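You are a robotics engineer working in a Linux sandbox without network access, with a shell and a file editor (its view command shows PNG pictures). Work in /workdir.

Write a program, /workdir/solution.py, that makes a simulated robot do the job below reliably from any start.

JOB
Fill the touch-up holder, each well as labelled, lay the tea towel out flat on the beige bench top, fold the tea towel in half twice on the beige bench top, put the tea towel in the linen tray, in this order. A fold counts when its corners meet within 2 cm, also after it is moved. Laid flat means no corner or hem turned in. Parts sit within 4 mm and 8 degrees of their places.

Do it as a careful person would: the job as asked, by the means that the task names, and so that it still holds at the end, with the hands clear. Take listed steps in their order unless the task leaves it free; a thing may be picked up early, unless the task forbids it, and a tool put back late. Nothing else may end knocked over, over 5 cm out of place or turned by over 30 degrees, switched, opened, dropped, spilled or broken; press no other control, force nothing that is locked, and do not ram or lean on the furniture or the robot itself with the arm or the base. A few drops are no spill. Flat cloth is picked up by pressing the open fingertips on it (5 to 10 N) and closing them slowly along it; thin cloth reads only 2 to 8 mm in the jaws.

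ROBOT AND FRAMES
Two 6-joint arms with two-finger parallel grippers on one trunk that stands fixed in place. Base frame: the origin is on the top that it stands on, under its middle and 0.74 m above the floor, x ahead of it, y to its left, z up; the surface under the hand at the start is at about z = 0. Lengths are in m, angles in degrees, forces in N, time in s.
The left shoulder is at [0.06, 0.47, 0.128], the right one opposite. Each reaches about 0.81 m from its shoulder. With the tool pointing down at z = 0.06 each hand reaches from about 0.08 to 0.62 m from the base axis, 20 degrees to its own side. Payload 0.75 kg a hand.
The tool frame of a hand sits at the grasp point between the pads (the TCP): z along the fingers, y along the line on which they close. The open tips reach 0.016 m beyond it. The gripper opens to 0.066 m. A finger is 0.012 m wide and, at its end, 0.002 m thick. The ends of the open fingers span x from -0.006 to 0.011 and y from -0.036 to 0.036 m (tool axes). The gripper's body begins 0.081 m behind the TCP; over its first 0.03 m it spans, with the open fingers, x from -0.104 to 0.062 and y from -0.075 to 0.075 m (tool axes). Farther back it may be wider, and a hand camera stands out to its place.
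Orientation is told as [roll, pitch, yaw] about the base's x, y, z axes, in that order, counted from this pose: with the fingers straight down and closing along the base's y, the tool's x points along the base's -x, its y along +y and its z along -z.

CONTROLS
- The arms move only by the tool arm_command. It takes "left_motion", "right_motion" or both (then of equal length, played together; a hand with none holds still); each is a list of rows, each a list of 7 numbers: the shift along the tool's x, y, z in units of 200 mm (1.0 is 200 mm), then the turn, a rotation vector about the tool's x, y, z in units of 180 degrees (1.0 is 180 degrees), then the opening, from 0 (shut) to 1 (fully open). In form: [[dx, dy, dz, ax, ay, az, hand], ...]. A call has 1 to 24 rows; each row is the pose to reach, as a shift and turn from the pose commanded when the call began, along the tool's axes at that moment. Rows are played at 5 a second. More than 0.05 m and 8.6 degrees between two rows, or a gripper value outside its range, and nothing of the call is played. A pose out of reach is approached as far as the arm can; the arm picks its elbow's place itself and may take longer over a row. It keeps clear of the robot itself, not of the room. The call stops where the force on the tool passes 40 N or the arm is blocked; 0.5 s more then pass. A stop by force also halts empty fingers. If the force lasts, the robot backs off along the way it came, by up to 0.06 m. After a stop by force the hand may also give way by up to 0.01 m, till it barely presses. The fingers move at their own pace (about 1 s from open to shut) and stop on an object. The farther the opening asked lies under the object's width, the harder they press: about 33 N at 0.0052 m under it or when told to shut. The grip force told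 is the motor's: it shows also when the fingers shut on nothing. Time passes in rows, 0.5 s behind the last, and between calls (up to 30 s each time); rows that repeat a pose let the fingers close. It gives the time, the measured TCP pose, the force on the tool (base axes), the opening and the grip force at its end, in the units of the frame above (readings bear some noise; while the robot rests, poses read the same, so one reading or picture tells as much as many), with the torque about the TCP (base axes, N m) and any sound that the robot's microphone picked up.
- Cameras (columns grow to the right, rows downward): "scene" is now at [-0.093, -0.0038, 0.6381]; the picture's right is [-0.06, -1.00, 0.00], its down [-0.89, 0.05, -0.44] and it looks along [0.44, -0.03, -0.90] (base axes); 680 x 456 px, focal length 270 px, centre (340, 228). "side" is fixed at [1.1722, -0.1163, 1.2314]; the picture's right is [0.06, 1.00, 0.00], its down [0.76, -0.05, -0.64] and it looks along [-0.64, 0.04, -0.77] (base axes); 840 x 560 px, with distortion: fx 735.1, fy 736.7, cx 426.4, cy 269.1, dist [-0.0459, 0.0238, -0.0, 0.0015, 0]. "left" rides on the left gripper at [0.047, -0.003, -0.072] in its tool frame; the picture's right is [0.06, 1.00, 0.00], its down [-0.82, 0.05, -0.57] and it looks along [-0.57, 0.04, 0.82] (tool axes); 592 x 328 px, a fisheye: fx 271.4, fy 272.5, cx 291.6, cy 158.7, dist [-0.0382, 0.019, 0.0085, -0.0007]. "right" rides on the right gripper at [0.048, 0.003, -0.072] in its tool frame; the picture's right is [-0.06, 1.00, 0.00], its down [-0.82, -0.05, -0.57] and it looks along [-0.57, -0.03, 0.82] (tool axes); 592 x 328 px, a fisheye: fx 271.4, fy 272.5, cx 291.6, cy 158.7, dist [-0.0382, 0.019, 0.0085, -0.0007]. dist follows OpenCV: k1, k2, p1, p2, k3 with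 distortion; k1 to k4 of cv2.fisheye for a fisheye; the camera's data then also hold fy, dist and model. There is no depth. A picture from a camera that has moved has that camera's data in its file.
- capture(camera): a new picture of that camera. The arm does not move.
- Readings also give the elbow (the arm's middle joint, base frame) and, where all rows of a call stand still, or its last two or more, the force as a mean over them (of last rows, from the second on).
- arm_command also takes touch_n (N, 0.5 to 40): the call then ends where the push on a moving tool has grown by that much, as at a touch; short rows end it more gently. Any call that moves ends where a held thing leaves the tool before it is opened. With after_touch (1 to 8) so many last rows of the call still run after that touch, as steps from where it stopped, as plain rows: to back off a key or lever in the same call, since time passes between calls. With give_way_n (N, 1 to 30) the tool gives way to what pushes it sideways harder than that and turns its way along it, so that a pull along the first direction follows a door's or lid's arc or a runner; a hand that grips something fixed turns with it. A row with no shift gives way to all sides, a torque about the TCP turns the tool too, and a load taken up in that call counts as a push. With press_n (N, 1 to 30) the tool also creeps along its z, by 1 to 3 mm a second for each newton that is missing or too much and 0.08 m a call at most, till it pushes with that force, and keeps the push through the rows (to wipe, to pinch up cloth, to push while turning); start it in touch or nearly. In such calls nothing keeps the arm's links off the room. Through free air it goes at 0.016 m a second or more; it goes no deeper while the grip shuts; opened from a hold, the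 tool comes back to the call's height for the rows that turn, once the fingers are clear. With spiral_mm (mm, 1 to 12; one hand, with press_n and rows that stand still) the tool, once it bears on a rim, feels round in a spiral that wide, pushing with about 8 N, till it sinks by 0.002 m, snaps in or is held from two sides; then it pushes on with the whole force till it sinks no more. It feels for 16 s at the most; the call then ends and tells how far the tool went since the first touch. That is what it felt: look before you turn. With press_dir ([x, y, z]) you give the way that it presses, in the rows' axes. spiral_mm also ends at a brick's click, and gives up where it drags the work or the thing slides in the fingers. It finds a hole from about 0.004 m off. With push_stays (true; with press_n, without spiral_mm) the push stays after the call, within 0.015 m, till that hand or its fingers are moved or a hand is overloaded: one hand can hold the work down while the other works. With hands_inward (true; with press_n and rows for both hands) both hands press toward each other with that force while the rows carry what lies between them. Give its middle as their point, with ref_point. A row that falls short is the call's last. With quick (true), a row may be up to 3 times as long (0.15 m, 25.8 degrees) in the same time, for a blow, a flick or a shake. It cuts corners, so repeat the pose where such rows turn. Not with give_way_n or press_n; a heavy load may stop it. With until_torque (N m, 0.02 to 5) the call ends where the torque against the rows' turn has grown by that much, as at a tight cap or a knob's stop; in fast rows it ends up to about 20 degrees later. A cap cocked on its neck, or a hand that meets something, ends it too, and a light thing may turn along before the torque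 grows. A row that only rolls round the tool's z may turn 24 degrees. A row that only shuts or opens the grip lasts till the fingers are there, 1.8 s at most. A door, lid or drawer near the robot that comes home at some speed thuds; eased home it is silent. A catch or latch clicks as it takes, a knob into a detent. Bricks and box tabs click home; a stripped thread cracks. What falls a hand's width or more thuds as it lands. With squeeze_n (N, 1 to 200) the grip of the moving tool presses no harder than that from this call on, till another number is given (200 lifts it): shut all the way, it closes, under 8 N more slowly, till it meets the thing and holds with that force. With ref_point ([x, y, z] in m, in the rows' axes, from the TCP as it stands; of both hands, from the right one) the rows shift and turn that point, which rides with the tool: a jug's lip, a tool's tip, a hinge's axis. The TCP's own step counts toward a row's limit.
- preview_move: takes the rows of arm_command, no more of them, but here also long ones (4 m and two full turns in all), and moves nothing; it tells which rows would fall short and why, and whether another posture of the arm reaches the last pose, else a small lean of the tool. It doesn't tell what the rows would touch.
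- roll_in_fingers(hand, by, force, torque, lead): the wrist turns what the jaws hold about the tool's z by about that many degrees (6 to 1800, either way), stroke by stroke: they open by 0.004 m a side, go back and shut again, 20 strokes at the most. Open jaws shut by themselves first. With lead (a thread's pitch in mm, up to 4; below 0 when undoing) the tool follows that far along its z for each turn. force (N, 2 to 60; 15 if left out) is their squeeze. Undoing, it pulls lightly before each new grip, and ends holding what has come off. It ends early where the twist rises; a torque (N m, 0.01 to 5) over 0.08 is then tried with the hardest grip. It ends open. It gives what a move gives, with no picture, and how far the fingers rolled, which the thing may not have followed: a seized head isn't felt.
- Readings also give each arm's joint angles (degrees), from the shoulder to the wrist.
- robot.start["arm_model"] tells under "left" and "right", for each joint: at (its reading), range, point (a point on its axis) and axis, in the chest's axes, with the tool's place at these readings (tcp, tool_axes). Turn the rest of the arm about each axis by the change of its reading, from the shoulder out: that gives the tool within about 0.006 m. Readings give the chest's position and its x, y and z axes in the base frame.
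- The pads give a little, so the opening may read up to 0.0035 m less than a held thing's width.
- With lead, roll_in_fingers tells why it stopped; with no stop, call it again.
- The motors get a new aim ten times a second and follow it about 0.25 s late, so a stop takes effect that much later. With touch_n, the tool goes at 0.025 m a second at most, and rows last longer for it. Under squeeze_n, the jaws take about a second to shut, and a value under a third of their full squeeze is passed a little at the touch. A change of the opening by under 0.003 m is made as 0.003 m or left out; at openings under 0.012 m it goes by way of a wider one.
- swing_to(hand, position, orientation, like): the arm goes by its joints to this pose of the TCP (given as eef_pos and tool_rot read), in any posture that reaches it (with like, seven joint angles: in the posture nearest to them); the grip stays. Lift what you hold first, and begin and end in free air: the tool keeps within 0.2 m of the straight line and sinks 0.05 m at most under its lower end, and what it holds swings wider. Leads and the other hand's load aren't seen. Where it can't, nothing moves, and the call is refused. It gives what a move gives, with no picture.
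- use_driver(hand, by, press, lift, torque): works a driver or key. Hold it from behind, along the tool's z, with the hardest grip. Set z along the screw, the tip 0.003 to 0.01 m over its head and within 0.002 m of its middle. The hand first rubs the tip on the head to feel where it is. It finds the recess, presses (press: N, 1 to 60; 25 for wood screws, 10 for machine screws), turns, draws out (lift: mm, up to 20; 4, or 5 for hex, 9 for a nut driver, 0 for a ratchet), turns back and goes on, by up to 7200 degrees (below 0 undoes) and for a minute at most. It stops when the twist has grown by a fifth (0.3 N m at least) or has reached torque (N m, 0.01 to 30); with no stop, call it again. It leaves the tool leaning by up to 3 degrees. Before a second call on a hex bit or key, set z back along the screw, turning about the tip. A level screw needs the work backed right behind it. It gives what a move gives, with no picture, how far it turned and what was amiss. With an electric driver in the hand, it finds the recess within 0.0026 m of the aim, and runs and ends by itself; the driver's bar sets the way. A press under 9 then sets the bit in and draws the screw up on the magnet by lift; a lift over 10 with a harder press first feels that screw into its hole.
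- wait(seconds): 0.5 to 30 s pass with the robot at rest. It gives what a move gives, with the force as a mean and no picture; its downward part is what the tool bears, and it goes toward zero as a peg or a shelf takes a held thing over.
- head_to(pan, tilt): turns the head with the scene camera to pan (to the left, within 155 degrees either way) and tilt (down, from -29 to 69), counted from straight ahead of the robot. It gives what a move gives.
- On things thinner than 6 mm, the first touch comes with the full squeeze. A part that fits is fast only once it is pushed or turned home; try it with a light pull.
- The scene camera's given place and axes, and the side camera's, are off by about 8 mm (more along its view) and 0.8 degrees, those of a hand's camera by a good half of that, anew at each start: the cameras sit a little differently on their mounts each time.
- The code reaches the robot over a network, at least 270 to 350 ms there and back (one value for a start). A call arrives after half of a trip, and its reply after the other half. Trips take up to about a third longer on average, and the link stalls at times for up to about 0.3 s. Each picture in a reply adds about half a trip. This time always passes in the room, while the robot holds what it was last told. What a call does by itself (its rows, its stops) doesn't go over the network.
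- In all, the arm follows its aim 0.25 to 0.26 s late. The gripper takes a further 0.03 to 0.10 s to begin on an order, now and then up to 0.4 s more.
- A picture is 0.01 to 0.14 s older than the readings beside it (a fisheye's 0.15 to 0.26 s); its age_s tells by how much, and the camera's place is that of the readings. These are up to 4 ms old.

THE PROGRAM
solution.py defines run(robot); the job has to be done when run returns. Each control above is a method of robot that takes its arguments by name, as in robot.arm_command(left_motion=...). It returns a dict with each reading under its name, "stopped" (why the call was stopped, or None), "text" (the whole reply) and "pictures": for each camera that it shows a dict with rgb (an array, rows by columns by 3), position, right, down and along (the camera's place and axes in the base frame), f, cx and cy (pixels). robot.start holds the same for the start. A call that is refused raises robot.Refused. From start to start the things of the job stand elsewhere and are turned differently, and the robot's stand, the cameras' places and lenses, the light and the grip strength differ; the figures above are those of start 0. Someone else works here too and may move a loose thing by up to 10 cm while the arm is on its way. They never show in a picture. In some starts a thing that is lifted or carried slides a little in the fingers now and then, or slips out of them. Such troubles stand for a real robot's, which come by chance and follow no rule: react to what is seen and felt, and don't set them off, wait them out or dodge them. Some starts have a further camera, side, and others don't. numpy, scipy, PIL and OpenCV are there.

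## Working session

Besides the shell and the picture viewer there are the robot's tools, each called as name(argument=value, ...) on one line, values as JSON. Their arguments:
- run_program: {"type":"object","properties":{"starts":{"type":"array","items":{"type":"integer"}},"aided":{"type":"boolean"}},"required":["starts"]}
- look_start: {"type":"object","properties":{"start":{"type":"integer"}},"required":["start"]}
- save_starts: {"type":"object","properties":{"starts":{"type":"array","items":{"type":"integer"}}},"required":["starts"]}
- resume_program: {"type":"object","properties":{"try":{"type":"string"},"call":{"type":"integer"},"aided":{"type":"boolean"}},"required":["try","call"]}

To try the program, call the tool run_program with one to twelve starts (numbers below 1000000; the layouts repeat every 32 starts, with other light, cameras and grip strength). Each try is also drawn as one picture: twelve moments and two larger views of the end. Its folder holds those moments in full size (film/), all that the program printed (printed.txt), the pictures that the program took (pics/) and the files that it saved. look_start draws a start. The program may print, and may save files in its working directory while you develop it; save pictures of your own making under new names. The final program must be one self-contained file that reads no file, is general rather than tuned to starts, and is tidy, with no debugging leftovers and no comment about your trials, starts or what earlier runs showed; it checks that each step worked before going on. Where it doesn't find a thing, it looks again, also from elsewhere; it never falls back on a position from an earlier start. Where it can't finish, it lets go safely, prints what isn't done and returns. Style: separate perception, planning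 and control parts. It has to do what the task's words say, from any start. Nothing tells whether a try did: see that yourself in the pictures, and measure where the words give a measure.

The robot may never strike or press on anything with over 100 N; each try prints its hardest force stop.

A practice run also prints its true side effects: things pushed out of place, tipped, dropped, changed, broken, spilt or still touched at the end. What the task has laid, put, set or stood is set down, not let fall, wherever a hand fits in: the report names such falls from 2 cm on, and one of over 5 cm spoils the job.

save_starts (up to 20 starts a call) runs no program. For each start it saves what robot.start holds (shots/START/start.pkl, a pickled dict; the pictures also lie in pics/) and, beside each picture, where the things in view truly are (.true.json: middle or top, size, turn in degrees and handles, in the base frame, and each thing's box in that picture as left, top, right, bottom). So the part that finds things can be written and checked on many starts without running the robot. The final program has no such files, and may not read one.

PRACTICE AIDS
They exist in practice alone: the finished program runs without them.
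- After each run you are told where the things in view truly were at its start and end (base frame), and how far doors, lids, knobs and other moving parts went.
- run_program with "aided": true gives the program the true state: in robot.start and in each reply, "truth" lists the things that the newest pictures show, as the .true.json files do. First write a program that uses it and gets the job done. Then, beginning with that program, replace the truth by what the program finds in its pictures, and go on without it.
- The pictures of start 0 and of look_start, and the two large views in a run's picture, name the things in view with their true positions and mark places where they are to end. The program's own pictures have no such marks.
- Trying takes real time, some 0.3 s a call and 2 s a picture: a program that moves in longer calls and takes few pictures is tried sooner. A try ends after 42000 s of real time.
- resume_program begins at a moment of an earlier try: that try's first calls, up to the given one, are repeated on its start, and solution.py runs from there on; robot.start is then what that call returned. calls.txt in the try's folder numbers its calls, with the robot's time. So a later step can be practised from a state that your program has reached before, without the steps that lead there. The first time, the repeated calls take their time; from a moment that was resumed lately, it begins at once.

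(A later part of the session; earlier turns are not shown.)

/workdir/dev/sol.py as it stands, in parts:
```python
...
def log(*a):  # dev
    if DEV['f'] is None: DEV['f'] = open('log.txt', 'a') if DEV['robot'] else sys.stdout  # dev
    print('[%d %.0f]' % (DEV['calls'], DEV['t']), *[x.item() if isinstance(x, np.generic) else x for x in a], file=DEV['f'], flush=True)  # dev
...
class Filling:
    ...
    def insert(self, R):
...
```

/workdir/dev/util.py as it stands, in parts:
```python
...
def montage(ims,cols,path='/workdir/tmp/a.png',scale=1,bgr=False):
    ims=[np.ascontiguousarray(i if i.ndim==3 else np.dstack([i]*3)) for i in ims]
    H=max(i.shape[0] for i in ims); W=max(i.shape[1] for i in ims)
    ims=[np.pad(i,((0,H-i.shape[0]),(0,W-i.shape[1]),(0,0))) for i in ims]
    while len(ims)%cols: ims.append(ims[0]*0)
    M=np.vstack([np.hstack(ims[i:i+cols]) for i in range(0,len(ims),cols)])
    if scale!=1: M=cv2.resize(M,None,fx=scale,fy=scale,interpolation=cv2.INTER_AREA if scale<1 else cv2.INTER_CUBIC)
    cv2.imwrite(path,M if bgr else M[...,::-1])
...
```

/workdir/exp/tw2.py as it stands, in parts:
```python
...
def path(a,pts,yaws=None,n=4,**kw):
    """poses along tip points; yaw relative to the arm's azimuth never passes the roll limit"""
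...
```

```bash
cd /workdir && grep -h "drape eye" runs/082_start43/log.txt | sed -n '4,10p' | cut -c1-100; grep -h "drape eye" runs/082_start32/log.txt | sed -n '4,8p;32,36p' | cut -c1-100; python3 - <<'E'
import cv2,glob,numpy as np,sys
sys.path.insert(0,'/workdir/dev')
from util import montage
ims=[]
for s,c in [(43,282),(32,266),(32,450),(32,419),(36,279),(36,559),(36,573),(36,664),(36,411),(40,250),(40,297),(32,577)]:
    fs=[f for f in sorted(glob.glob('/workdir/runs/082_start%d/v*drape*'%s)) if int(f.split('/')[-1][1:5])<c][-2:]
    for f in fs:
        im=cv2.resize(cv2.imread(f)[...,::-1],(350,194),interpolation=cv2.INTER_AREA).copy(); cv2.putText(im,'%d '%s+f.split('/')[-1][1:5],(3,14),0,0.5,(255,255,0),1); ims.append(im)
montage(ims,4)
E
```

```text
[273 432]    drape eye [ 0.3407 -0.1091  0.1824] height 0.200 true 0.198
[275 435]    drape eye [ 0.2483 -0.1341  0.1729] height 0.118 true 0.198
[277 437]    drape eye [ 0.3268 -0.1154  0.1294] height 0.201 true 0.199
[279 440]    drape eye [ 0.256  -0.1309  0.1746] height 0.121 true 0.200
[281 442]    drape eye [ 0.3353 -0.111   0.1282] height 0.201 true 0.200
[285 446]    drape eye [ 0.3362 -0.1077  0.1625] height 0.193 true 0.192
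[287 449]    drape eye [ 0.2409 -0.1318  0.185 ] height 0.128 true 0.192
[257 430]    drape eye [ 0.3483 -0.1085  0.1892] height 0.270 true 0.189
[259 432]    drape eye [ 0.2543 -0.1313  0.2417] height 0.211 true 0.190
[261 435]    drape eye [ 0.3359 -0.1093  0.1983] height 0.263 true 0.191
[263 437]    drape eye [ 0.2641 -0.1284  0.237 ] height 0.208 true 0.191
[265 440]    drape eye [ 0.3446 -0.1078  0.1973] height 0.273 true 0.192
[443 775]    drape eye [ 0.2522 -0.1279  0.1827] height 0.244 true 0.205
[445 778]    drape eye [ 0.3341 -0.1048  0.2333] height 0.206 true 0.206
[447 780]    drape eye [ 0.261  -0.1248  0.1796] height 0.224 true 0.206
[449 783]    drape eye [ 0.344  -0.1024  0.2123] height 0.202 true 0.207
[453 787]    drape eye [ 0.3442 -0.1034  0.1886] height 0.215 true 0.209
```

View /workdir/tmp/a.png

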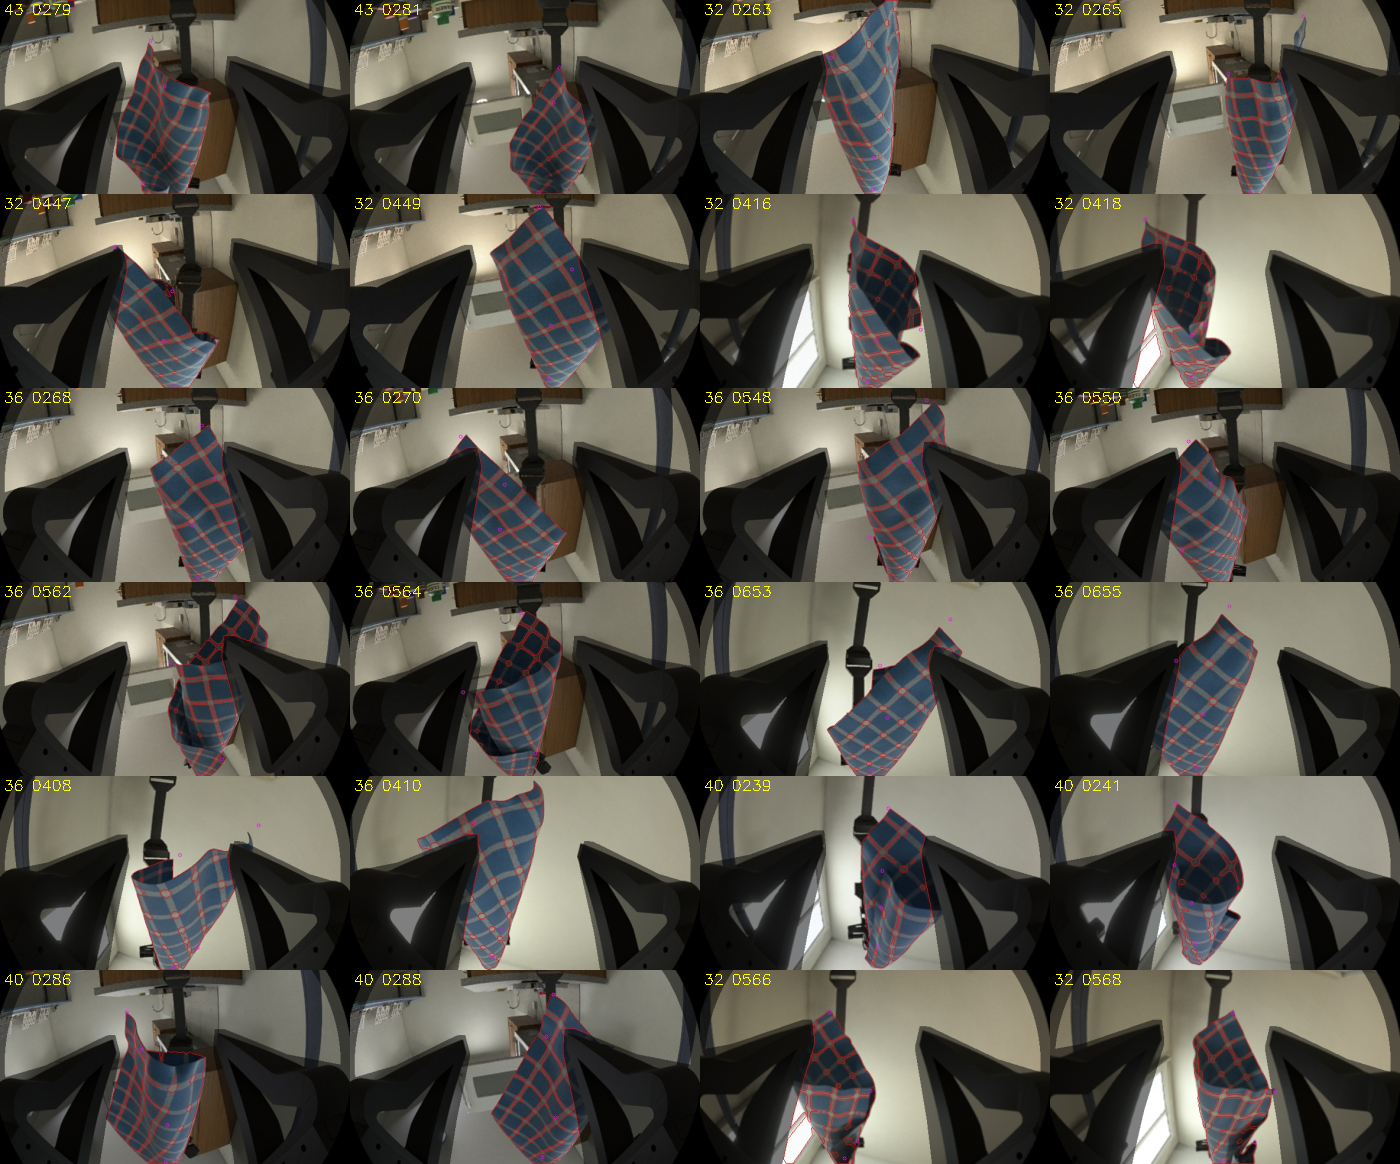

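```bash
cd /workdir && cat > dev/ms.py <<'E'
import cv2,glob,numpy as np,sys
from util import montage
ims=[]
for spec in sys.argv[3:]:
    s,cs=spec.split(':')
    for c in cs.split(','):
        f=glob.glob('/workdir/runs/%s_start%s/v%04d_survey*'%(sys.argv[1],s,int(c)))[0]
        im=cv2.resize(cv2.imread(f)[50:310,150:450,::-1],(232,201),interpolation=cv2.INTER_AREA).copy(); cv2.putText(im,s+' '+c,(3,14),0,0.5,(255,255,0),1); ims.append(im)
montage(ims,int(sys.argv[2]))
E
cd dev; python3 ms.py 082 6 33:333,377,423,472,525,570 34:309,347,391,434 32:365,393 36:308,383,483,520,604 32:555 39:292,371,411,454,493,536 54:324,380,420,472 40:347,430 52:307,346,389 37:318,363 38:371
```

```text
(no output)
```

View /workdir/tmp/a.png

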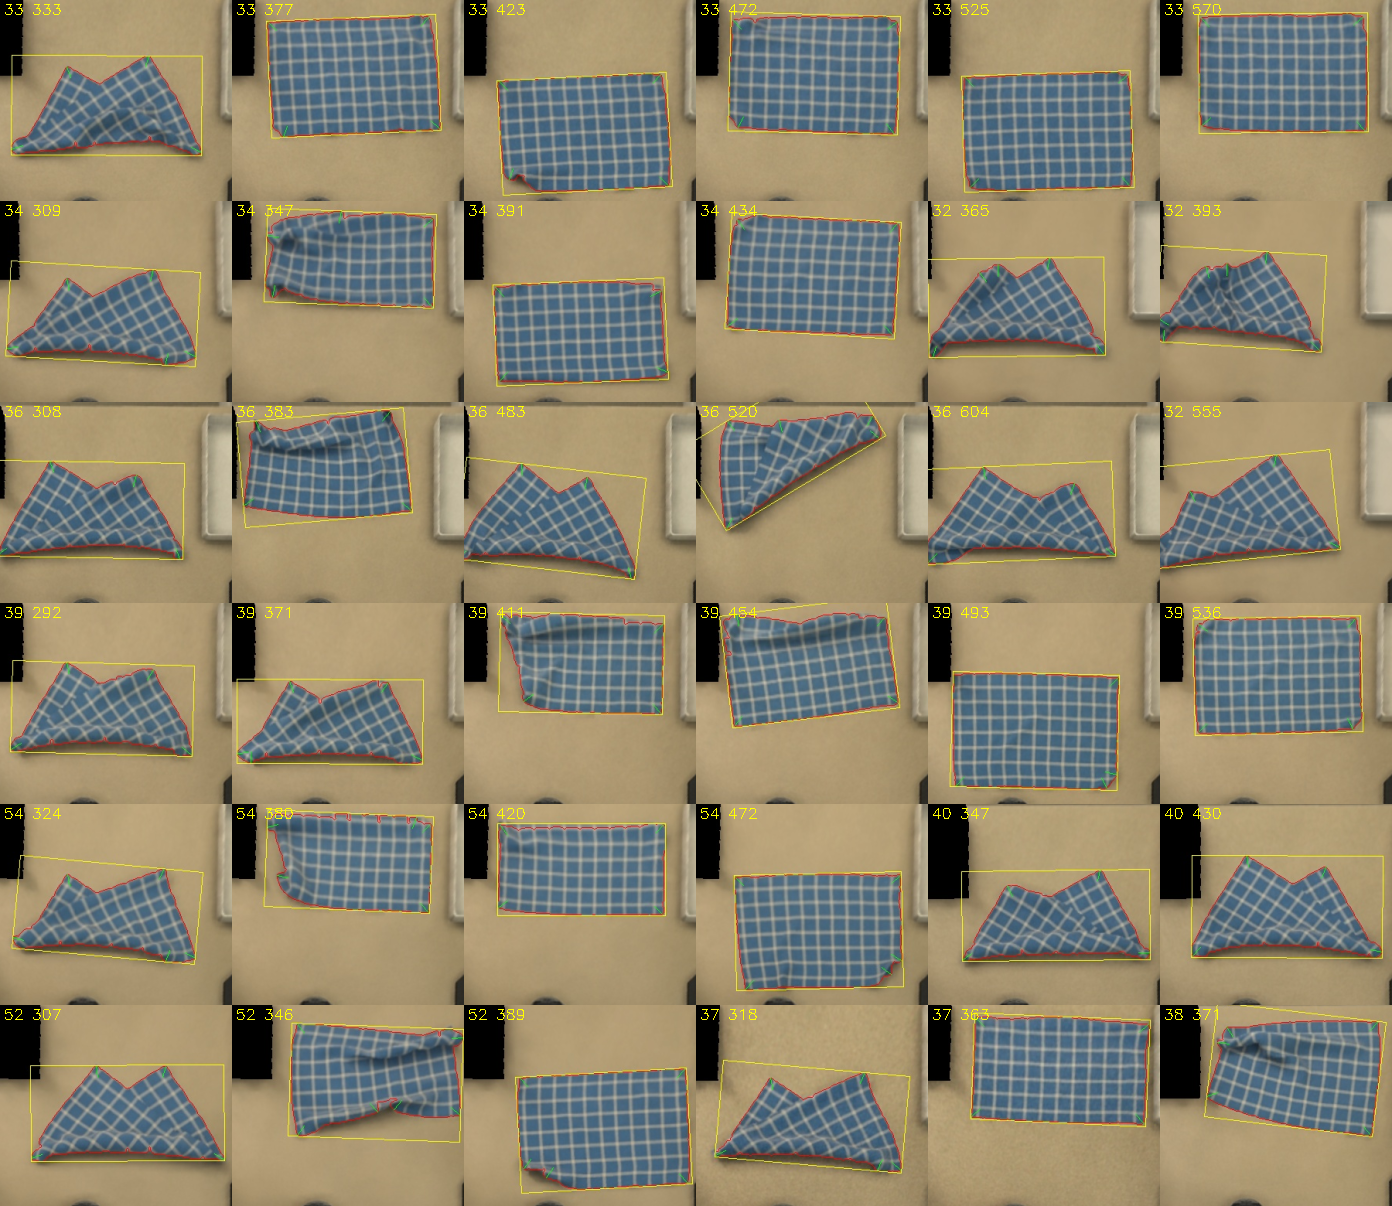

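```bash
cd /workdir && cat > dev/mc.py <<'E'
import cv2,glob,numpy as np,sys,re
from util import montage
ims=[]
for d in sorted(glob.glob('/workdir/runs/'+sys.argv[1])):
    for l in open(d+'/log.txt'):
        m=re.match(r'\[(\d+) \d+\] +corner (-?1) (-?1) (.*) z (\d+) angle (\d+)',l)
        if m and int(m[6])>=int(sys.argv[2]):
            im=cv2.imread(d+'/v%04d_corner%s%s.jpg'%(int(m[1]),m[2],m[3]))[...,::-1]
            y0=10 if m[3]=='1' else 80; x0=80 if m[2]=='1' else 10
            im=cv2.resize(im[y0:y0+110,x0:x0+110],(198,198),interpolation=cv2.INTER_CUBIC).copy(); cv2.putText(im,'%s %s a%s z%s'%(d.split('start')[1],m[1],m[6],m[5]),(3,14),0,0.45,(255,255,0),1); ims.append(im)
print(len(ims)); montage(ims[:42],7)
E
cd dev; python3 mc.py '082*' 114
```

```text
30
```

View /workdir/tmp/a.png

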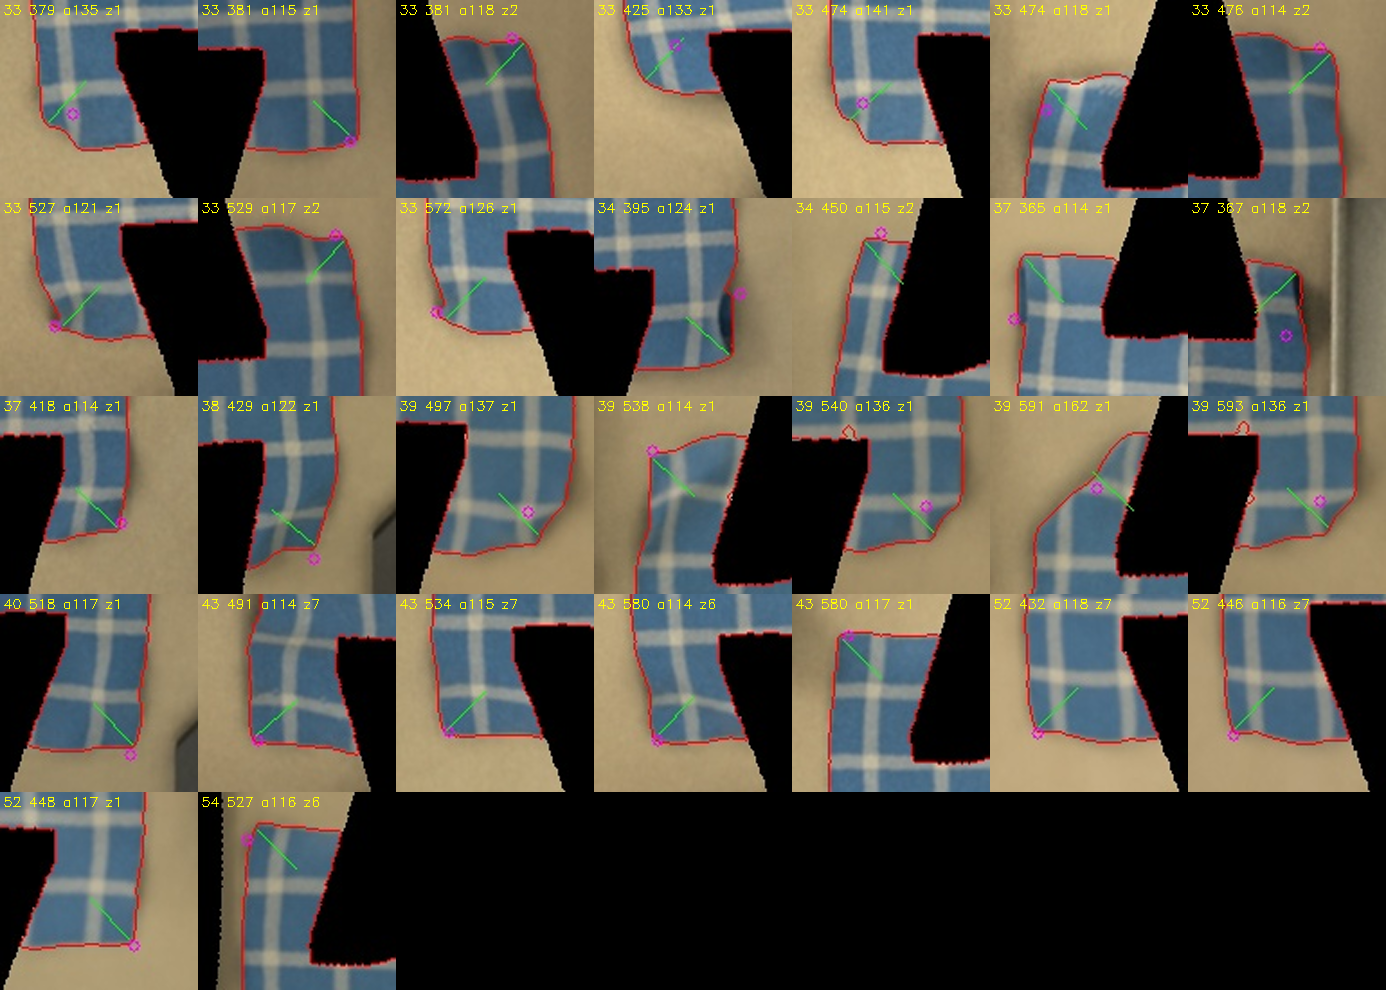

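```bash
cd /workdir; wc -l src/*.py; cat src/00_head.py; cat src/10_geometry.py
```

```text
    34 src/00_head.py
   253 src/10_geometry.py
   228 src/20_see_base.py
   153 src/21_see_holder.py
   235 src/22_see_containers.py
   262 src/23_see_towel.py
   197 src/30_plan.py
   337 src/31_plan_towel.py
   207 src/40_control.py
   209 src/41_control_cloth.py
    91 src/50_setup.py
   329 src/51_fill.py
   544 src/52_towel.py
  3079 total
"""Fill the touch-up holder, lay the tea towel flat, fold it twice and put it in the linen tray.

The file has five parts: geometry, perception, planning, control and the job itself.
Lengths are in metres and angles in radians unless a name or a call says degrees.
"""
import contextlib
import copy
import functools
import itertools
import re
from collections import defaultdict, namedtuple

import cv2
import numpy as np
from scipy import ndimage
from scipy.optimize import least_squares
from scipy.spatial import cKDTree
from scipy.spatial.transform import Rotation
import os, pickle, sys, time  # dev
np.set_printoptions(suppress=True, precision=4, linewidth=200, legacy='1.25')  # dev
DEV = dict(n=0, t=0.0, f=None, calls=0, robot=None)  # dev
def log(*a):  # dev
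    if DEV['f'] is None: DEV['f'] = open('log.txt', 'a') if DEV['robot'] else sys.stdout  # dev
    print('[%d %.0f]' % (DEV['calls'], DEV['t']), *[x.item() if isinstance(x, np.generic) else x for x in a], file=DEV['f'], flush=True)  # dev
def dump(name, obj):  # dev
    if DEV['robot']: pickle.dump(obj, open('d%04d_%s.pkl' % (DEV['calls'], name), 'wb'))  # dev
def show(name, rgb):  # dev
    if DEV['robot']: cv2.imwrite('v%04d_%s.jpg' % (DEV['calls'], name), np.ascontiguousarray(rgb[..., ::-1]))  # dev
def show_edges(name, view):  # dev
    im = np.where(view.blocked[..., None] > 0, view.rgb // 2 + np.uint8([40, 0, 0]), view.rgb).astype(np.uint8)  # dev
    im = cv2.resize(im, None, fx=2, fy=2, interpolation=cv2.INTER_CUBIC)  # dev
    for (u, v), ok in zip(*DEV['edges']): cv2.circle(im, (int((u * 2 + .5) * 8), int((v * 2 + .5) * 8)), 8, (0, 255, 0) if ok else (255, 0, 0), -1, shift=3)  # dev
    show(name, im); return im  # dev
def view_state(v): return {k: (tuple(x) if isinstance(x, Pose) else x) for k, x in vars(v).items() if k != 'colour'}  # dev


# ======================================================================================
# Geometry: poses, the arms' kinematics and the cameras
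# ======================================================================================

UP = np.array([0.0, 0.0, 1.0])
FINGERS_DOWN = np.diag([-1.0, 1.0, -1.0])
FULL_GAP = 0.066
TIP_LENGTH = 0.016
FINGERTIP = np.array([0.004, 0.0, TIP_LENGTH])

Pose = namedtuple("Pose", "p R")


def unit(v):
    v = np.asarray(v, float)
    return v / np.maximum(np.linalg.norm(v, axis=-1, keepdims=True), 1e-12)


def length(v):
    return np.linalg.norm(v, axis=-1)


def at(xy, z):
    """Points at height z over the given places."""
    xy = np.asarray(xy, float)[..., :2]
    return np.concatenate([xy, np.broadcast_to(z, xy.shape[:-1])[..., None]], axis=-1)


def heading(v):
    return np.arctan2(v[1], v[0])


def direction(angle):
    return np.stack([np.cos(angle), np.sin(angle)], axis=-1)


def left_of(v):
    return np.stack([-v[..., 1], v[..., 0]], axis=-1)


def wrap(angle, period=2 * np.pi):
    return (angle + period / 2) % period - period / 2


def turn(vector):
    return Rotation.from_rotvec(vector).as_matrix()


def turn_between(a, b):
    """The rotation vector, in base axes, that takes orientation a to orientation b."""
    return Rotation.from_matrix(b @ a.T).as_rotvec()


def about_y(a):
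    c, s = np.cos(a), np.sin(a)
    return np.array([[c, 0, s], [0, 1, 0], [-s, 0, c]])


def about_z(a):
    c, s = np.cos(a), np.sin(a)
    return np.array([[c, -s, 0], [s, c, 0], [0, 0, 1]])


def pointing_down(yaw, lean=0.0, lean_heading=None):
    """A tool orientation: fingers down, then leant so that they point toward lean_heading."""
    toward = yaw if lean_heading is None else lean_heading
    axis = np.array([np.sin(toward), -np.cos(toward), 0.0])
    return turn(axis * lean) @ about_z(yaw) @ FINGERS_DOWN


def blend(a, b, t):
    return Pose(a.p + t * (b.p - a.p), turn(t * turn_between(a.R, b.R)) @ a.R)


def compose(a, b):
    return Pose(a.p + a.R @ b.p, a.R @ b.R)


def relative(a, b):
    """Pose b as seen from pose a."""
    return Pose(a.R.T @ (b.p - a.p), a.R.T @ b.R)


def nudged(pose, shift_and_turn):
    return Pose(pose.p + shift_and_turn[:3], turn(shift_and_turn[3:]) @ pose.R)


def pivoted(pose, pivot, shift_and_turn):
    """A pose turned about a pivot, and shifted."""
    R = turn(shift_and_turn[3:])
    return Pose(pivot + shift_and_turn[:3] + R @ (pose.p - pivot), R @ pose.R)


def flat_pose(xy, yaw=0.0, z=0.0):
    return Pose(at(xy, z), about_z(yaw))


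def placed(pose, points):
    return pose.p + np.asarray(points) @ pose.R.T


def tip_of(pose):
    """The point between the fingertips."""
    return placed(pose, FINGERTIP)


def tool_at(tip, R):
    return Pose(np.asarray(tip, float) - R @ FINGERTIP, R)


def moved(pose, offset):
    return Pose(pose.p + offset, pose.R)


def yaw_of(R):
    """The yaw that an orientation has once its fingers are brought straight down."""
    axis = np.cross(R[:, 2], -UP)
    return heading(-(turn(unit(axis) * np.arctan2(length(axis), -R[2, 2])) @ R)[:, 0])


class Kinematics:
    """One arm's joints, and the fixed errors between its readings and its true pose."""

    UPPER_ARM = np.array([0.06, 0.0, 0.30])
    FOREARM = 0.30
    HAND = 0.20
    LIMITS = np.radians([[-175, 175], [-104, 70], [2, 178], [-175, 175], [-105, 126], [-175, 175]])

    def __init__(self, side):
        self.mirror = 1.0 if side == "right" else -1.0
        self.shoulder = np.array([0.06, -0.47 * self.mirror, 0.128])
        self.joint_errors = np.zeros(6)

    def from_readings(self, degrees):
        m = self.mirror
        return np.radians(np.delete(degrees, 2)) * [m, 1, 1, m, 1, m]

    def links(self, q):
        """The elbow, the wrist and the tool pose."""
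        waist = about_z(q[0])
        elbow = self.shoulder + waist @ about_y(q[1]) @ self.UPPER_ARM
        forearm = waist @ about_y(q[1] + q[2])
        wrist = elbow + self.FOREARM * forearm[:, 2]
        R = forearm @ about_z(q[3]) @ about_y(q[4]) @ about_z(q[5])
        return elbow, wrist, Pose(wrist + self.HAND * R[:, 2], R)

    def forward(self, q):
        return self.links(q)[2]

    def inverse(self, pose):
        """The elbow-up joints for a pose; a pose beyond reach gives the stretched arm."""
        d = pose.p - self.HAND * pose.R[:, 2] - self.shoulder
        upper, fore, span = length(self.UPPER_ARM), self.FOREARM, length(d)
        crank = np.arctan2(self.UPPER_ARM[0], self.UPPER_ARM[2])
        inner = np.arccos(np.clip((upper ** 2 + span ** 2 - fore ** 2) / (2 * upper * span), -1, 1))
        bend = np.arccos(np.clip((span ** 2 - upper ** 2 - fore ** 2) / (2 * upper * fore), -1, 1))
        q = np.zeros(6)
        q[:3] = heading(d), np.arctan2(length(d[:2]), d[2]) - inner - crank, bend + crank
        w = (about_z(q[0]) @ about_y(q[1] + q[2])).T @ pose.R
        q[3:] = np.arctan2(w[1, 2], w[0, 2]), np.arccos(np.clip(w[2, 2], -1, 1)), np.arctan2(w[2, 1], -w[2, 0])
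        return q

    def margin(self, pose):
        """How far the pose keeps the joints from their limits and from stretched postures."""
        q = self.inverse(pose)
        low, high = self.LIMITS.T
        stretched = q[2] - np.radians(26)
        straight_wrist = q[4] - np.radians(15)
        rolled = np.radians(100) - abs(q[3])
        return min((q - low).min(), (high - q).min(), stretched, straight_wrist, rolled)

    def shifted(self, pose, q, errors):
        a, b = self.forward(q), self.forward(q + errors)
        return Pose(pose.p + b.p - a.p, b.R @ a.R.T @ pose.R)

    def true_pose(self, read, q):
        return self.shifted(read, q, self.joint_errors)

    def read_pose(self, true):
        """The reading that the arm shows when the tool truly is at this pose."""
        return self.shifted(true, self.inverse(true), -self.joint_errors)

    def azimuth(self, point):
        return heading(np.asarray(point)[:2] - self.shoulder[:2])


class View:
    """A picture with the lens and the pose of the camera that took it."""

    def __init__(self, picture):
        self.rgb = np.asarray(picture["rgb"])
        u, _, v = np.linalg.svd(np.array([picture["right"], picture["down"], picture["along"]], float).T)
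        self.given = self.pose = Pose(np.array(picture["position"], float), u @ v)
        self.focal = np.array([picture["f"], picture.get("fy", picture["f"])], float)
        self.centre = np.array([picture["cx"], picture["cy"]], float)
        self.fisheye = np.array(picture["dist"], float) if picture.get("model") == "fisheye" else None
        self.blocked = np.zeros(self.rgb.shape[:2], np.uint8)
        if self.fisheye is not None:
            rows, cols = np.indices(self.blocked.shape)
            self.blocked[np.hypot(cols - self.centre[0], rows - self.centre[1]) > 0.48 * self.rgb.shape[1]] = 1

    def _bend(self, angle):
        return 1 + np.polyval(np.append(self.fisheye[::-1], 0.0), angle ** 2)

    def pixels(self, local):
        if self.fisheye is None:
            return local[..., :2] / np.maximum(local[..., 2:], 1e-3) * self.focal + self.centre
        radius = np.maximum(length(local[..., :2]), 1e-9)
        angle = np.minimum(np.arctan2(radius, local[..., 2]), 1.5)
        return local[..., :2] * (angle * self._bend(angle) / radius)[..., None] * self.focal + self.centre

    def project(self, points):
        return self.pixels((np.asarray(points, float) - self.pose.p) @ self.pose.R)

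    def local_rays(self, uv):
        m = (np.asarray(uv, float) - self.centre) / self.focal
        if self.fisheye is None:
            return unit(at(m, 1.0))
        angle = bent = np.maximum(length(m), 1e-9)
        for _ in range(8):
            angle = bent / self._bend(angle)
        return at(m * (np.sin(angle) / bent)[..., None], np.cos(angle))

    def rays(self, uv):
        return self.local_rays(uv) @ self.pose.R.T

    def on_level(self, uv, z):
        """Where the rays through these pixels meet the level plane at height z."""
        rays = self.rays(uv)
        return self.pose.p + rays * ((z - self.pose.p[2]) / np.minimum(rays[..., 2], -1e-3))[..., None]

    def sample(self, image, uv, outside=0.0):
        """Values of an image of this view's size at pixel positions of any shape."""
        uv = np.asarray(uv, np.float32)
        flat = uv.reshape(-1, 2)
        grid = np.resize(flat, (len(flat) // 1024 + 1, 1024, 2))
        values = cv2.remap(image, grid, None, cv2.INTER_LINEAR, borderValue=(outside,) * 4)
        return values.reshape((-1,) + image.shape[2:])[:len(flat)].reshape(uv.shape[:-1] + image.shape[2:])

    def sees(self, uv):
        return self.sample(self.blocked.astype(np.float32), uv, outside=1.0) < 0.01

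    def outline_of(self, points):
        """A mask of the convex body that these points span."""
        mask = np.zeros_like(self.blocked)
        points = np.asarray(points, float).reshape(-1, 3)
        points = points[(points - self.pose.p) @ self.pose.R[:, 2] > 0.005]
        if len(points) > 2:
            hull = cv2.convexHull(np.round(np.clip(self.project(points), -2000, 2000) * 8).astype(np.int32))
            cv2.fillConvexPoly(mask, hull, 1, shift=3)
        return mask
```

```bash
cd /workdir; cat src/23_see_towel.py
```

```text
# ======================================================================================
# Perception: the towel and the tray
# ======================================================================================

TOWEL_SIZE = np.array([0.435, 0.295])
PLAID_PITCH = 0.040
TRAY_HALF = np.array([0.1485, 0.1185])
TRAY_HEIGHT = 0.030
TRAY_FLOOR = 0.004
SHARP_CORNER, BLUNT_CORNER = np.radians([100, 120])
CORNER_SHARES = ((1, 1), (-1, 1), (-1, -1), (1, -1))

Tip = namedtuple("Tip", "p inward angle")


class Slab(namedtuple("Slab", "centre along size shortfall")):
    """The rectangle round a piece of cloth; shortfall is the farthest that the cloth stays inside its border."""

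    def place(self, along, across):
        """The point at these shares, from -1 to 1, of the half length and the half width."""
        return self.centre + (along * self.size[0] * self.along + across * self.size[1] * left_of(self.along)) / 2

    def corners(self):
        return np.array([self.place(*shares) for shares in CORNER_SHARES])

    def facing(self, way):
        """The same slab with its long axis pointing to the side of a direction."""
        return self._replace(along=self.along * np.copysign(1.0, self.along @ way))

    def pose(self):
        return flat_pose(self.centre, heading(self.along))


class Cloth:
    """The towel in a view, drawn on a level plane as if seen from straight above."""

    def __init__(self, view, chart, z=0.003):
        self.chart = chart
        colours, self.seen = chart.draw(view, view.colour, z)
        self.colours = colours * self.seen[..., None]
        blue, _ = blue_tint(self.colours)
        near_blue = ndimage.distance_transform_edt(blue < 0.04) * chart.cell < 0.008
        labels, _ = ndimage.label(ndimage.binary_opening((blue > -0.07) & near_blue & self.seen))
        blue_areas = np.bincount(labels[(blue > 0.04) & (labels > 0)], minlength=labels.max() + 1) * chart.cell ** 2
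        self.mask = ndimage.binary_fill_holes(blue_areas[labels] > max(0.0006, 0.15 * blue_areas.max()))
        self.points = chart.places[self.mask]
        self.area = len(self.points) * chart.cell ** 2
        DEV['cloth'] = self  # dev

    def tip_near(self, place, outward, reach=0.05):
        """The point of cloth that sticks out most near a place, or None if there is no cloth."""
        radius = 0.035
        points = self.points[length(self.points - place) < reach + radius]
        if (length(points - place) < reach).sum() < 20:
            return None
        for _ in range(4):
            near = points[length(points - place) < reach]
            ahead = near @ outward
            tip = near[ahead > ahead.max() - 0.001].mean(axis=0)
            behind = points[length(points - tip) < radius]
            outward = unit(tip - behind.mean(axis=0))
        return Tip(tip, -outward, 2 * len(behind) * (self.chart.cell / radius) ** 2)

    def corner_near(self, place, inward):
        """A corner by the sharp edge of its blue, with its angle just behind the tip; None if there is no cloth."""
        cell, depth = self.chart.cell, 0.01
        bridged = ndimage.distance_transform_edt(blue_tint(self.colours)[0] < 0.04) * cell < 0.006
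        tight = self.mask & ndimage.binary_fill_holes(ndimage.distance_transform_edt(bridged) * cell > 0.0055)
        points = self.chart.places[tight & (length(self.chart.places - place) < 0.08)]
        if len(points) < 200:
            return None
        behind = points @ inward - (points @ inward).min()
        angle = 2 * np.arctan((behind < depth).sum() * (cell / depth) ** 2)
        return Tip(points[behind < 0.0015].mean(axis=0), inward, angle)

    def tips(self):
        """The corners of the outline."""
        cells = int(0.03 / self.chart.cell)
        disc = (length(np.stack(np.indices((2 * cells + 1,) * 2), axis=-1) - cells) <= cells).astype(np.float32)
        share = cv2.filter2D((self.mask | ~self.seen).astype(np.float32), -1, disc / disc.sum())
        share[~self.mask] = 1.0
        tips = []
        for place in self.chart.places[(share == ndimage.minimum_filter(share, 2 * cells + 1)) & (share < 0.42)]:
            around = self.points[length(self.points - place) < 0.03].mean(axis=0)
            tip = self.tip_near(place, unit(place - around), 0.02)
            if tip and all(length(tip.p - other.p) > 0.02 for other in tips):
                tips.append(tip)
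        return tips

    def distance_to(self, places):
        """How far places are from the cloth; nil where they are hidden."""
        return self.chart.read(ndimage.distance_transform_edt(self.seen & ~self.mask) * self.chart.cell, places)

    def slab(self):
        centre, size, degrees = cv2.minAreaRect(self.points.astype(np.float32))
        along = direction(np.radians(degrees + 90 * (size[1] > size[0])))
        slab = Slab(np.array(centre), along, np.sort(size)[::-1], 0.0)
        corners = slab.corners()
        border = np.linspace(corners, np.roll(corners, 1, axis=0), 40)
        return slab._replace(shortfall=self.distance_to(border).max())

    def redness(self):
        """Where the plaid's white lines are."""
        return self.colours[..., 0] / np.maximum(self.colours[..., 2], 1.0)

    def weave_along(self, way, region):
        """The share of the pattern in a region of the chart that comes from lines about along a direction."""
        inner = region & ndimage.binary_erosion(self.mask, iterations=int(0.004 / self.chart.cell))
        if inner.sum() * self.chart.cell ** 2 < 0.004:
            return 0.0
        places, values = self.chart.places[inner], self.redness[inner] - self.redness[inner].mean()

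        def share(slant):
            across = places @ left_of(direction(heading(way) + slant))
            rows = ((across - across.min()) / 0.003).astype(int)
            return (np.bincount(rows, values) ** 2 / np.maximum(np.bincount(rows), 1)).sum() / (values @ values)

        return max(map(share, np.radians(np.arange(-8, 9, 2))))

    def white_line(self, place, inward, depths):
        """A point abreast of a place and the direction of the plaid's nearest white line that runs inward; or None."""
        offsets = np.arange(-PLAID_PITCH / 2, PLAID_PITCH / 2, 0.00025)
        inner = ndimage.binary_erosion(self.mask & self.seen, iterations=int(0.003 / self.chart.cell))
        best = (0.12, None)
        for slant in np.radians(np.arange(-8, 9)):
            way = direction(heading(inward) + slant)
            places = place + offsets[:, None, None] * left_of(way) + np.arange(*depths, 0.002)[:, None] * way
            valid = self.chart.read(inner, places) > 0.99
            count = valid.sum(axis=1)
            profile = (self.chart.read(self.redness, places) * valid).sum(axis=1) / np.maximum(count, 1)
            if (count > 8).mean() > 0.5:
                rise = ndimage.gaussian_filter1d(np.where(count > 8, profile - np.median(profile[count > 8]), 0.0), 8)
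                if rise.max() > best[0]:
                    best = (rise.max(), (place + offsets[rise.argmax()] * left_of(way), way))
        return best[1]

    def line_at_hem(self, place, inward):
        """Where the plaid's white line that runs inward from near a place meets the hem; None if none shows."""
        found = self.white_line(place, inward, (0.008, 0.07))
        if found is None:
            return None
        line = found[0] + np.arange(-0.03, 0.03, 0.0005)[:, None] * found[1]
        covered = self.chart.read(self.mask, line) > 0.5
        return line[covered.argmax()] if covered.any() and not covered[0] else None


Hem = namedtuple("Hem", "fault left right way")


def hem_between(left, right, middle, fault=0.0):
    """A long hem; way is 1 if it lies beyond the cloth's middle, and -1 if it lies before it."""
    blunt = sum(abs(tip.angle - SHARP_CORNER) for tip in (left, right))
    fault += max(TOWEL_SIZE[0] - length(left.p - right.p), 0.0) + 0.03 * blunt
    return Hem(fault, left, right, int(np.copysign(1, (middle - right.p) @ left_of(left.p - right.p))))


def long_hems(cloth):
    """The pairs of tips that look like the ends of a long hem which lies uppermost."""
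    hems = []
    for left, right in itertools.combinations(sorted(cloth.tips(), key=lambda tip: -tip.p[1]), 2):
        span, hem = length(left.p - right.p), unit(left.p - right.p)
        if 0.34 < span < TOWEL_SIZE[0] + 0.025 and hem[1] > 0.45 and cloth.area > 0.052:
            inside = (cloth.chart.places - right.p) @ left_of(hem)
            inside *= np.sign(inside[cloth.mask].mean())
            outside = (inside[cloth.mask] < -0.025).mean()
            midway = np.abs((cloth.chart.places - right.p) @ hem - span / 2) < 0.25 * span
            weave = cloth.weave_along(hem, midway & (inside > 0.005) & (inside < 0.06))
            log('   hem? span %.3f outside %.2f weave %.2f' % (span, outside, weave), off(left.p), off(right.p))  # dev
            if outside < 0.3 and weave > 0.18 and inside[cloth.mask].max() > 0.175:
                hems.append(hem_between(left, right, cloth.points.mean(axis=0), 0.05 * outside - 0.2 * min(weave, 0.3)))
    return hems


def lies_flat(tips):
    """Whether these four corners are sharp and as far apart as the towel is long and wide."""
    places = np.array([tip.p for tip in tips])
    short = np.tile(TOWEL_SIZE, 2) - length(places - np.roll(places, -1, axis=0))
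    log('  short', (short * 1000).round(), 'angles', np.degrees([c.angle for c in tips]).round())  # dev
    return (np.abs(short) < [0.026, 0.020] * 2).all() and max(tip.angle for tip in tips) < BLUNT_CORNER


class Drape:
    """The towel in a level view, as it hangs under a point."""

    def __init__(self, view, top):
        self.eye, self.top = view.pose.p, top
        rays = view.rays(np.stack(np.indices(view.blocked.shape)[::-1], axis=-1))
        toward = np.abs(wrap(heading(rays.T).T - heading(top - self.eye))) < 0.66
        blue = np.where(toward & (view.blocked == 0), ndimage.gaussian_filter(blue_tint(view.colour)[0], 1.0), -1.0)
        labels, _ = ndimage.label(ndimage.distance_transform_edt(blue < -0.015) < 7)
        mask = (blue > -0.015) & (np.bincount(labels[blue > 0.04], minlength=labels.max() + 1)[labels] > 150)
        self.rays = rays[mask]
        im = np.where(view.blocked[..., None] > 0, view.rgb // 2, view.rgb).astype(np.uint8); im[mask ^ ndimage.binary_erosion(mask)] = (255, 0, 0)  # dev
        for c in view.project(corners()): cv2.circle(im, (int(np.clip(c[0], -99, 999)), int(np.clip(c[1], -99, 999))), 3, (255, 0, 255), 1)  # dev
        show('drape', im); dump('drape', dict(view=view_state(view), top=top, truth=corners())); self.im = im  # dev

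    def height(self):
        """The height of its lowest point, if that is straight under the top."""
        return self.eye[2] + length((self.top - self.eye)[:2]) * (self.rays[:, 2] / length(self.rays[:, :2])).min()

    def lowest_ray(self, axis):
        """The ray to where a plane that turns upward about an axis through the eye first meets the cloth."""
        ahead = unit(np.cross(UP, axis))
        angles = np.arctan2(self.rays @ np.cross(axis, ahead), np.abs(self.rays @ ahead))
        near = (angles < angles.min() + 0.02) & (length(self.rays - self.rays[angles.argmin()]) < 0.08)
        return unit(self.rays[near].mean(axis=0))


def lowest_point(first, second):
    """The lowest point of the hanging towel from two drapes seen side by side, and how far they disagree on it."""
    base = second.eye - first.eye
    a, b = first.lowest_ray(unit(base)), second.lowest_ray(unit(base))
    along_a, along_b = np.linalg.lstsq(np.column_stack([a, -b]), base, rcond=None)[0]
    return first.eye + along_a * a, length(along_a * a - along_b * b - base)


def tray_parts(tray):
    sides = np.array([-1, 1])
    return [placed(tray, box(TRAY_HALF[0] * sides, TRAY_HALF[1] * sides, (0.0, TRAY_HEIGHT)))]


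def search_tray(view, bench, centre, reach, yaws, cell):
    """The tray's pose within reach of a place, by its pale inside and its bright rim, and how well they show."""
    stamp = Chart.around((0, 0), 0.21, cell)
    chart = Chart.around(centre, reach + 0.21, cell)
    colours, seen = chart.draw(view, view.colour, TRAY_HEIGHT)
    blue, _ = blue_tint(colours)
    light = np.log(colours.sum(axis=-1) + 30)
    over_bench = view.on_level(view.project(at(chart.places, TRAY_HEIGHT)), 0.0)[..., 0] < bench[0] - 0.01
    seen = ndimage.binary_erosion(seen, iterations=3) & (blue < 0.0)
    pale = np.clip((blue + 0.105) / 0.02, -1, 1) * (seen & over_bench)
    bright = np.clip((light - ndimage.gaussian_filter(light, 0.004 / cell)) / 0.04, -1, 1) * seen
    best = (-np.inf, None)
    for yaw in yaws:
        out = (np.abs(stamp.places @ about_z(yaw)[:2, :2]) - TRAY_HALF).max(axis=-1)
        zones = [(pale, (out < -0.004) & (out > -0.04), 0.25), (pale, (out > 0.004) & (out < 0.035), -0.25),
                 (bright, np.abs(out) <= max(cell / 2, 0.001), 0.5)]
        score = sum(weight * cv2.matchTemplate(feature.astype(np.float32), (zone / zone.sum()).astype(np.float32),
                                               cv2.TM_CCORR) for feature, zone, weight in zones)
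        index = np.unravel_index(score.argmax(), score.shape)
        if score[index] > best[0]:
            best = (score[index], flat_pose(chart.low + cell * np.array(index) - stamp.low, yaw))
    return best[1], best[0]


def find_tray(view, bench, centre=(0.38, -0.46), reach=0.2):
    """The tray's pose, with its long side about along x, or None."""
    rough, _ = search_tray(view, bench, centre, reach, np.radians(np.arange(-24, 25, 4)), 0.004)
    yaws = heading(rough.R[:, 0]) + np.radians(np.arange(-3, 3.1, 1))
    tray, score = search_tray(view, bench, rough.p, 0.016, yaws, 0.002)
    log('  tray', tray.p, '%.1f %.2f' % (np.degrees(heading(tray.R[:, 0])), score))  # dev
    return tray if score > 0.25 else None
def draw_cloth(cloth, tips=(), slab=None, marks=(), size=360):  # dev
    im = np.clip(cloth.colours, 0, 255).astype(np.uint8).copy(); im[cloth.mask ^ ndimage.binary_erosion(cloth.mask)] = (255, 0, 0)  # dev
    P = lambda p: tuple(int(round(x)) for x in ((np.asarray(p)[:2] - cloth.chart.low) / cloth.chart.cell)[::-1])  # dev
    for t in tips: cv2.line(im, P(t.p), P(t.p + 0.03 * t.inward), (0, 255, 0), 1)  # dev
    if slab is not None: cv2.polylines(im, [np.array([P(c) for c in slab.corners()])], True, (255, 255, 0), 1)  # dev
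    for m in marks: cv2.circle(im, P(m), 3, (255, 0, 255), 1)  # dev
    return im[::-1, ::-1]  # dev
```

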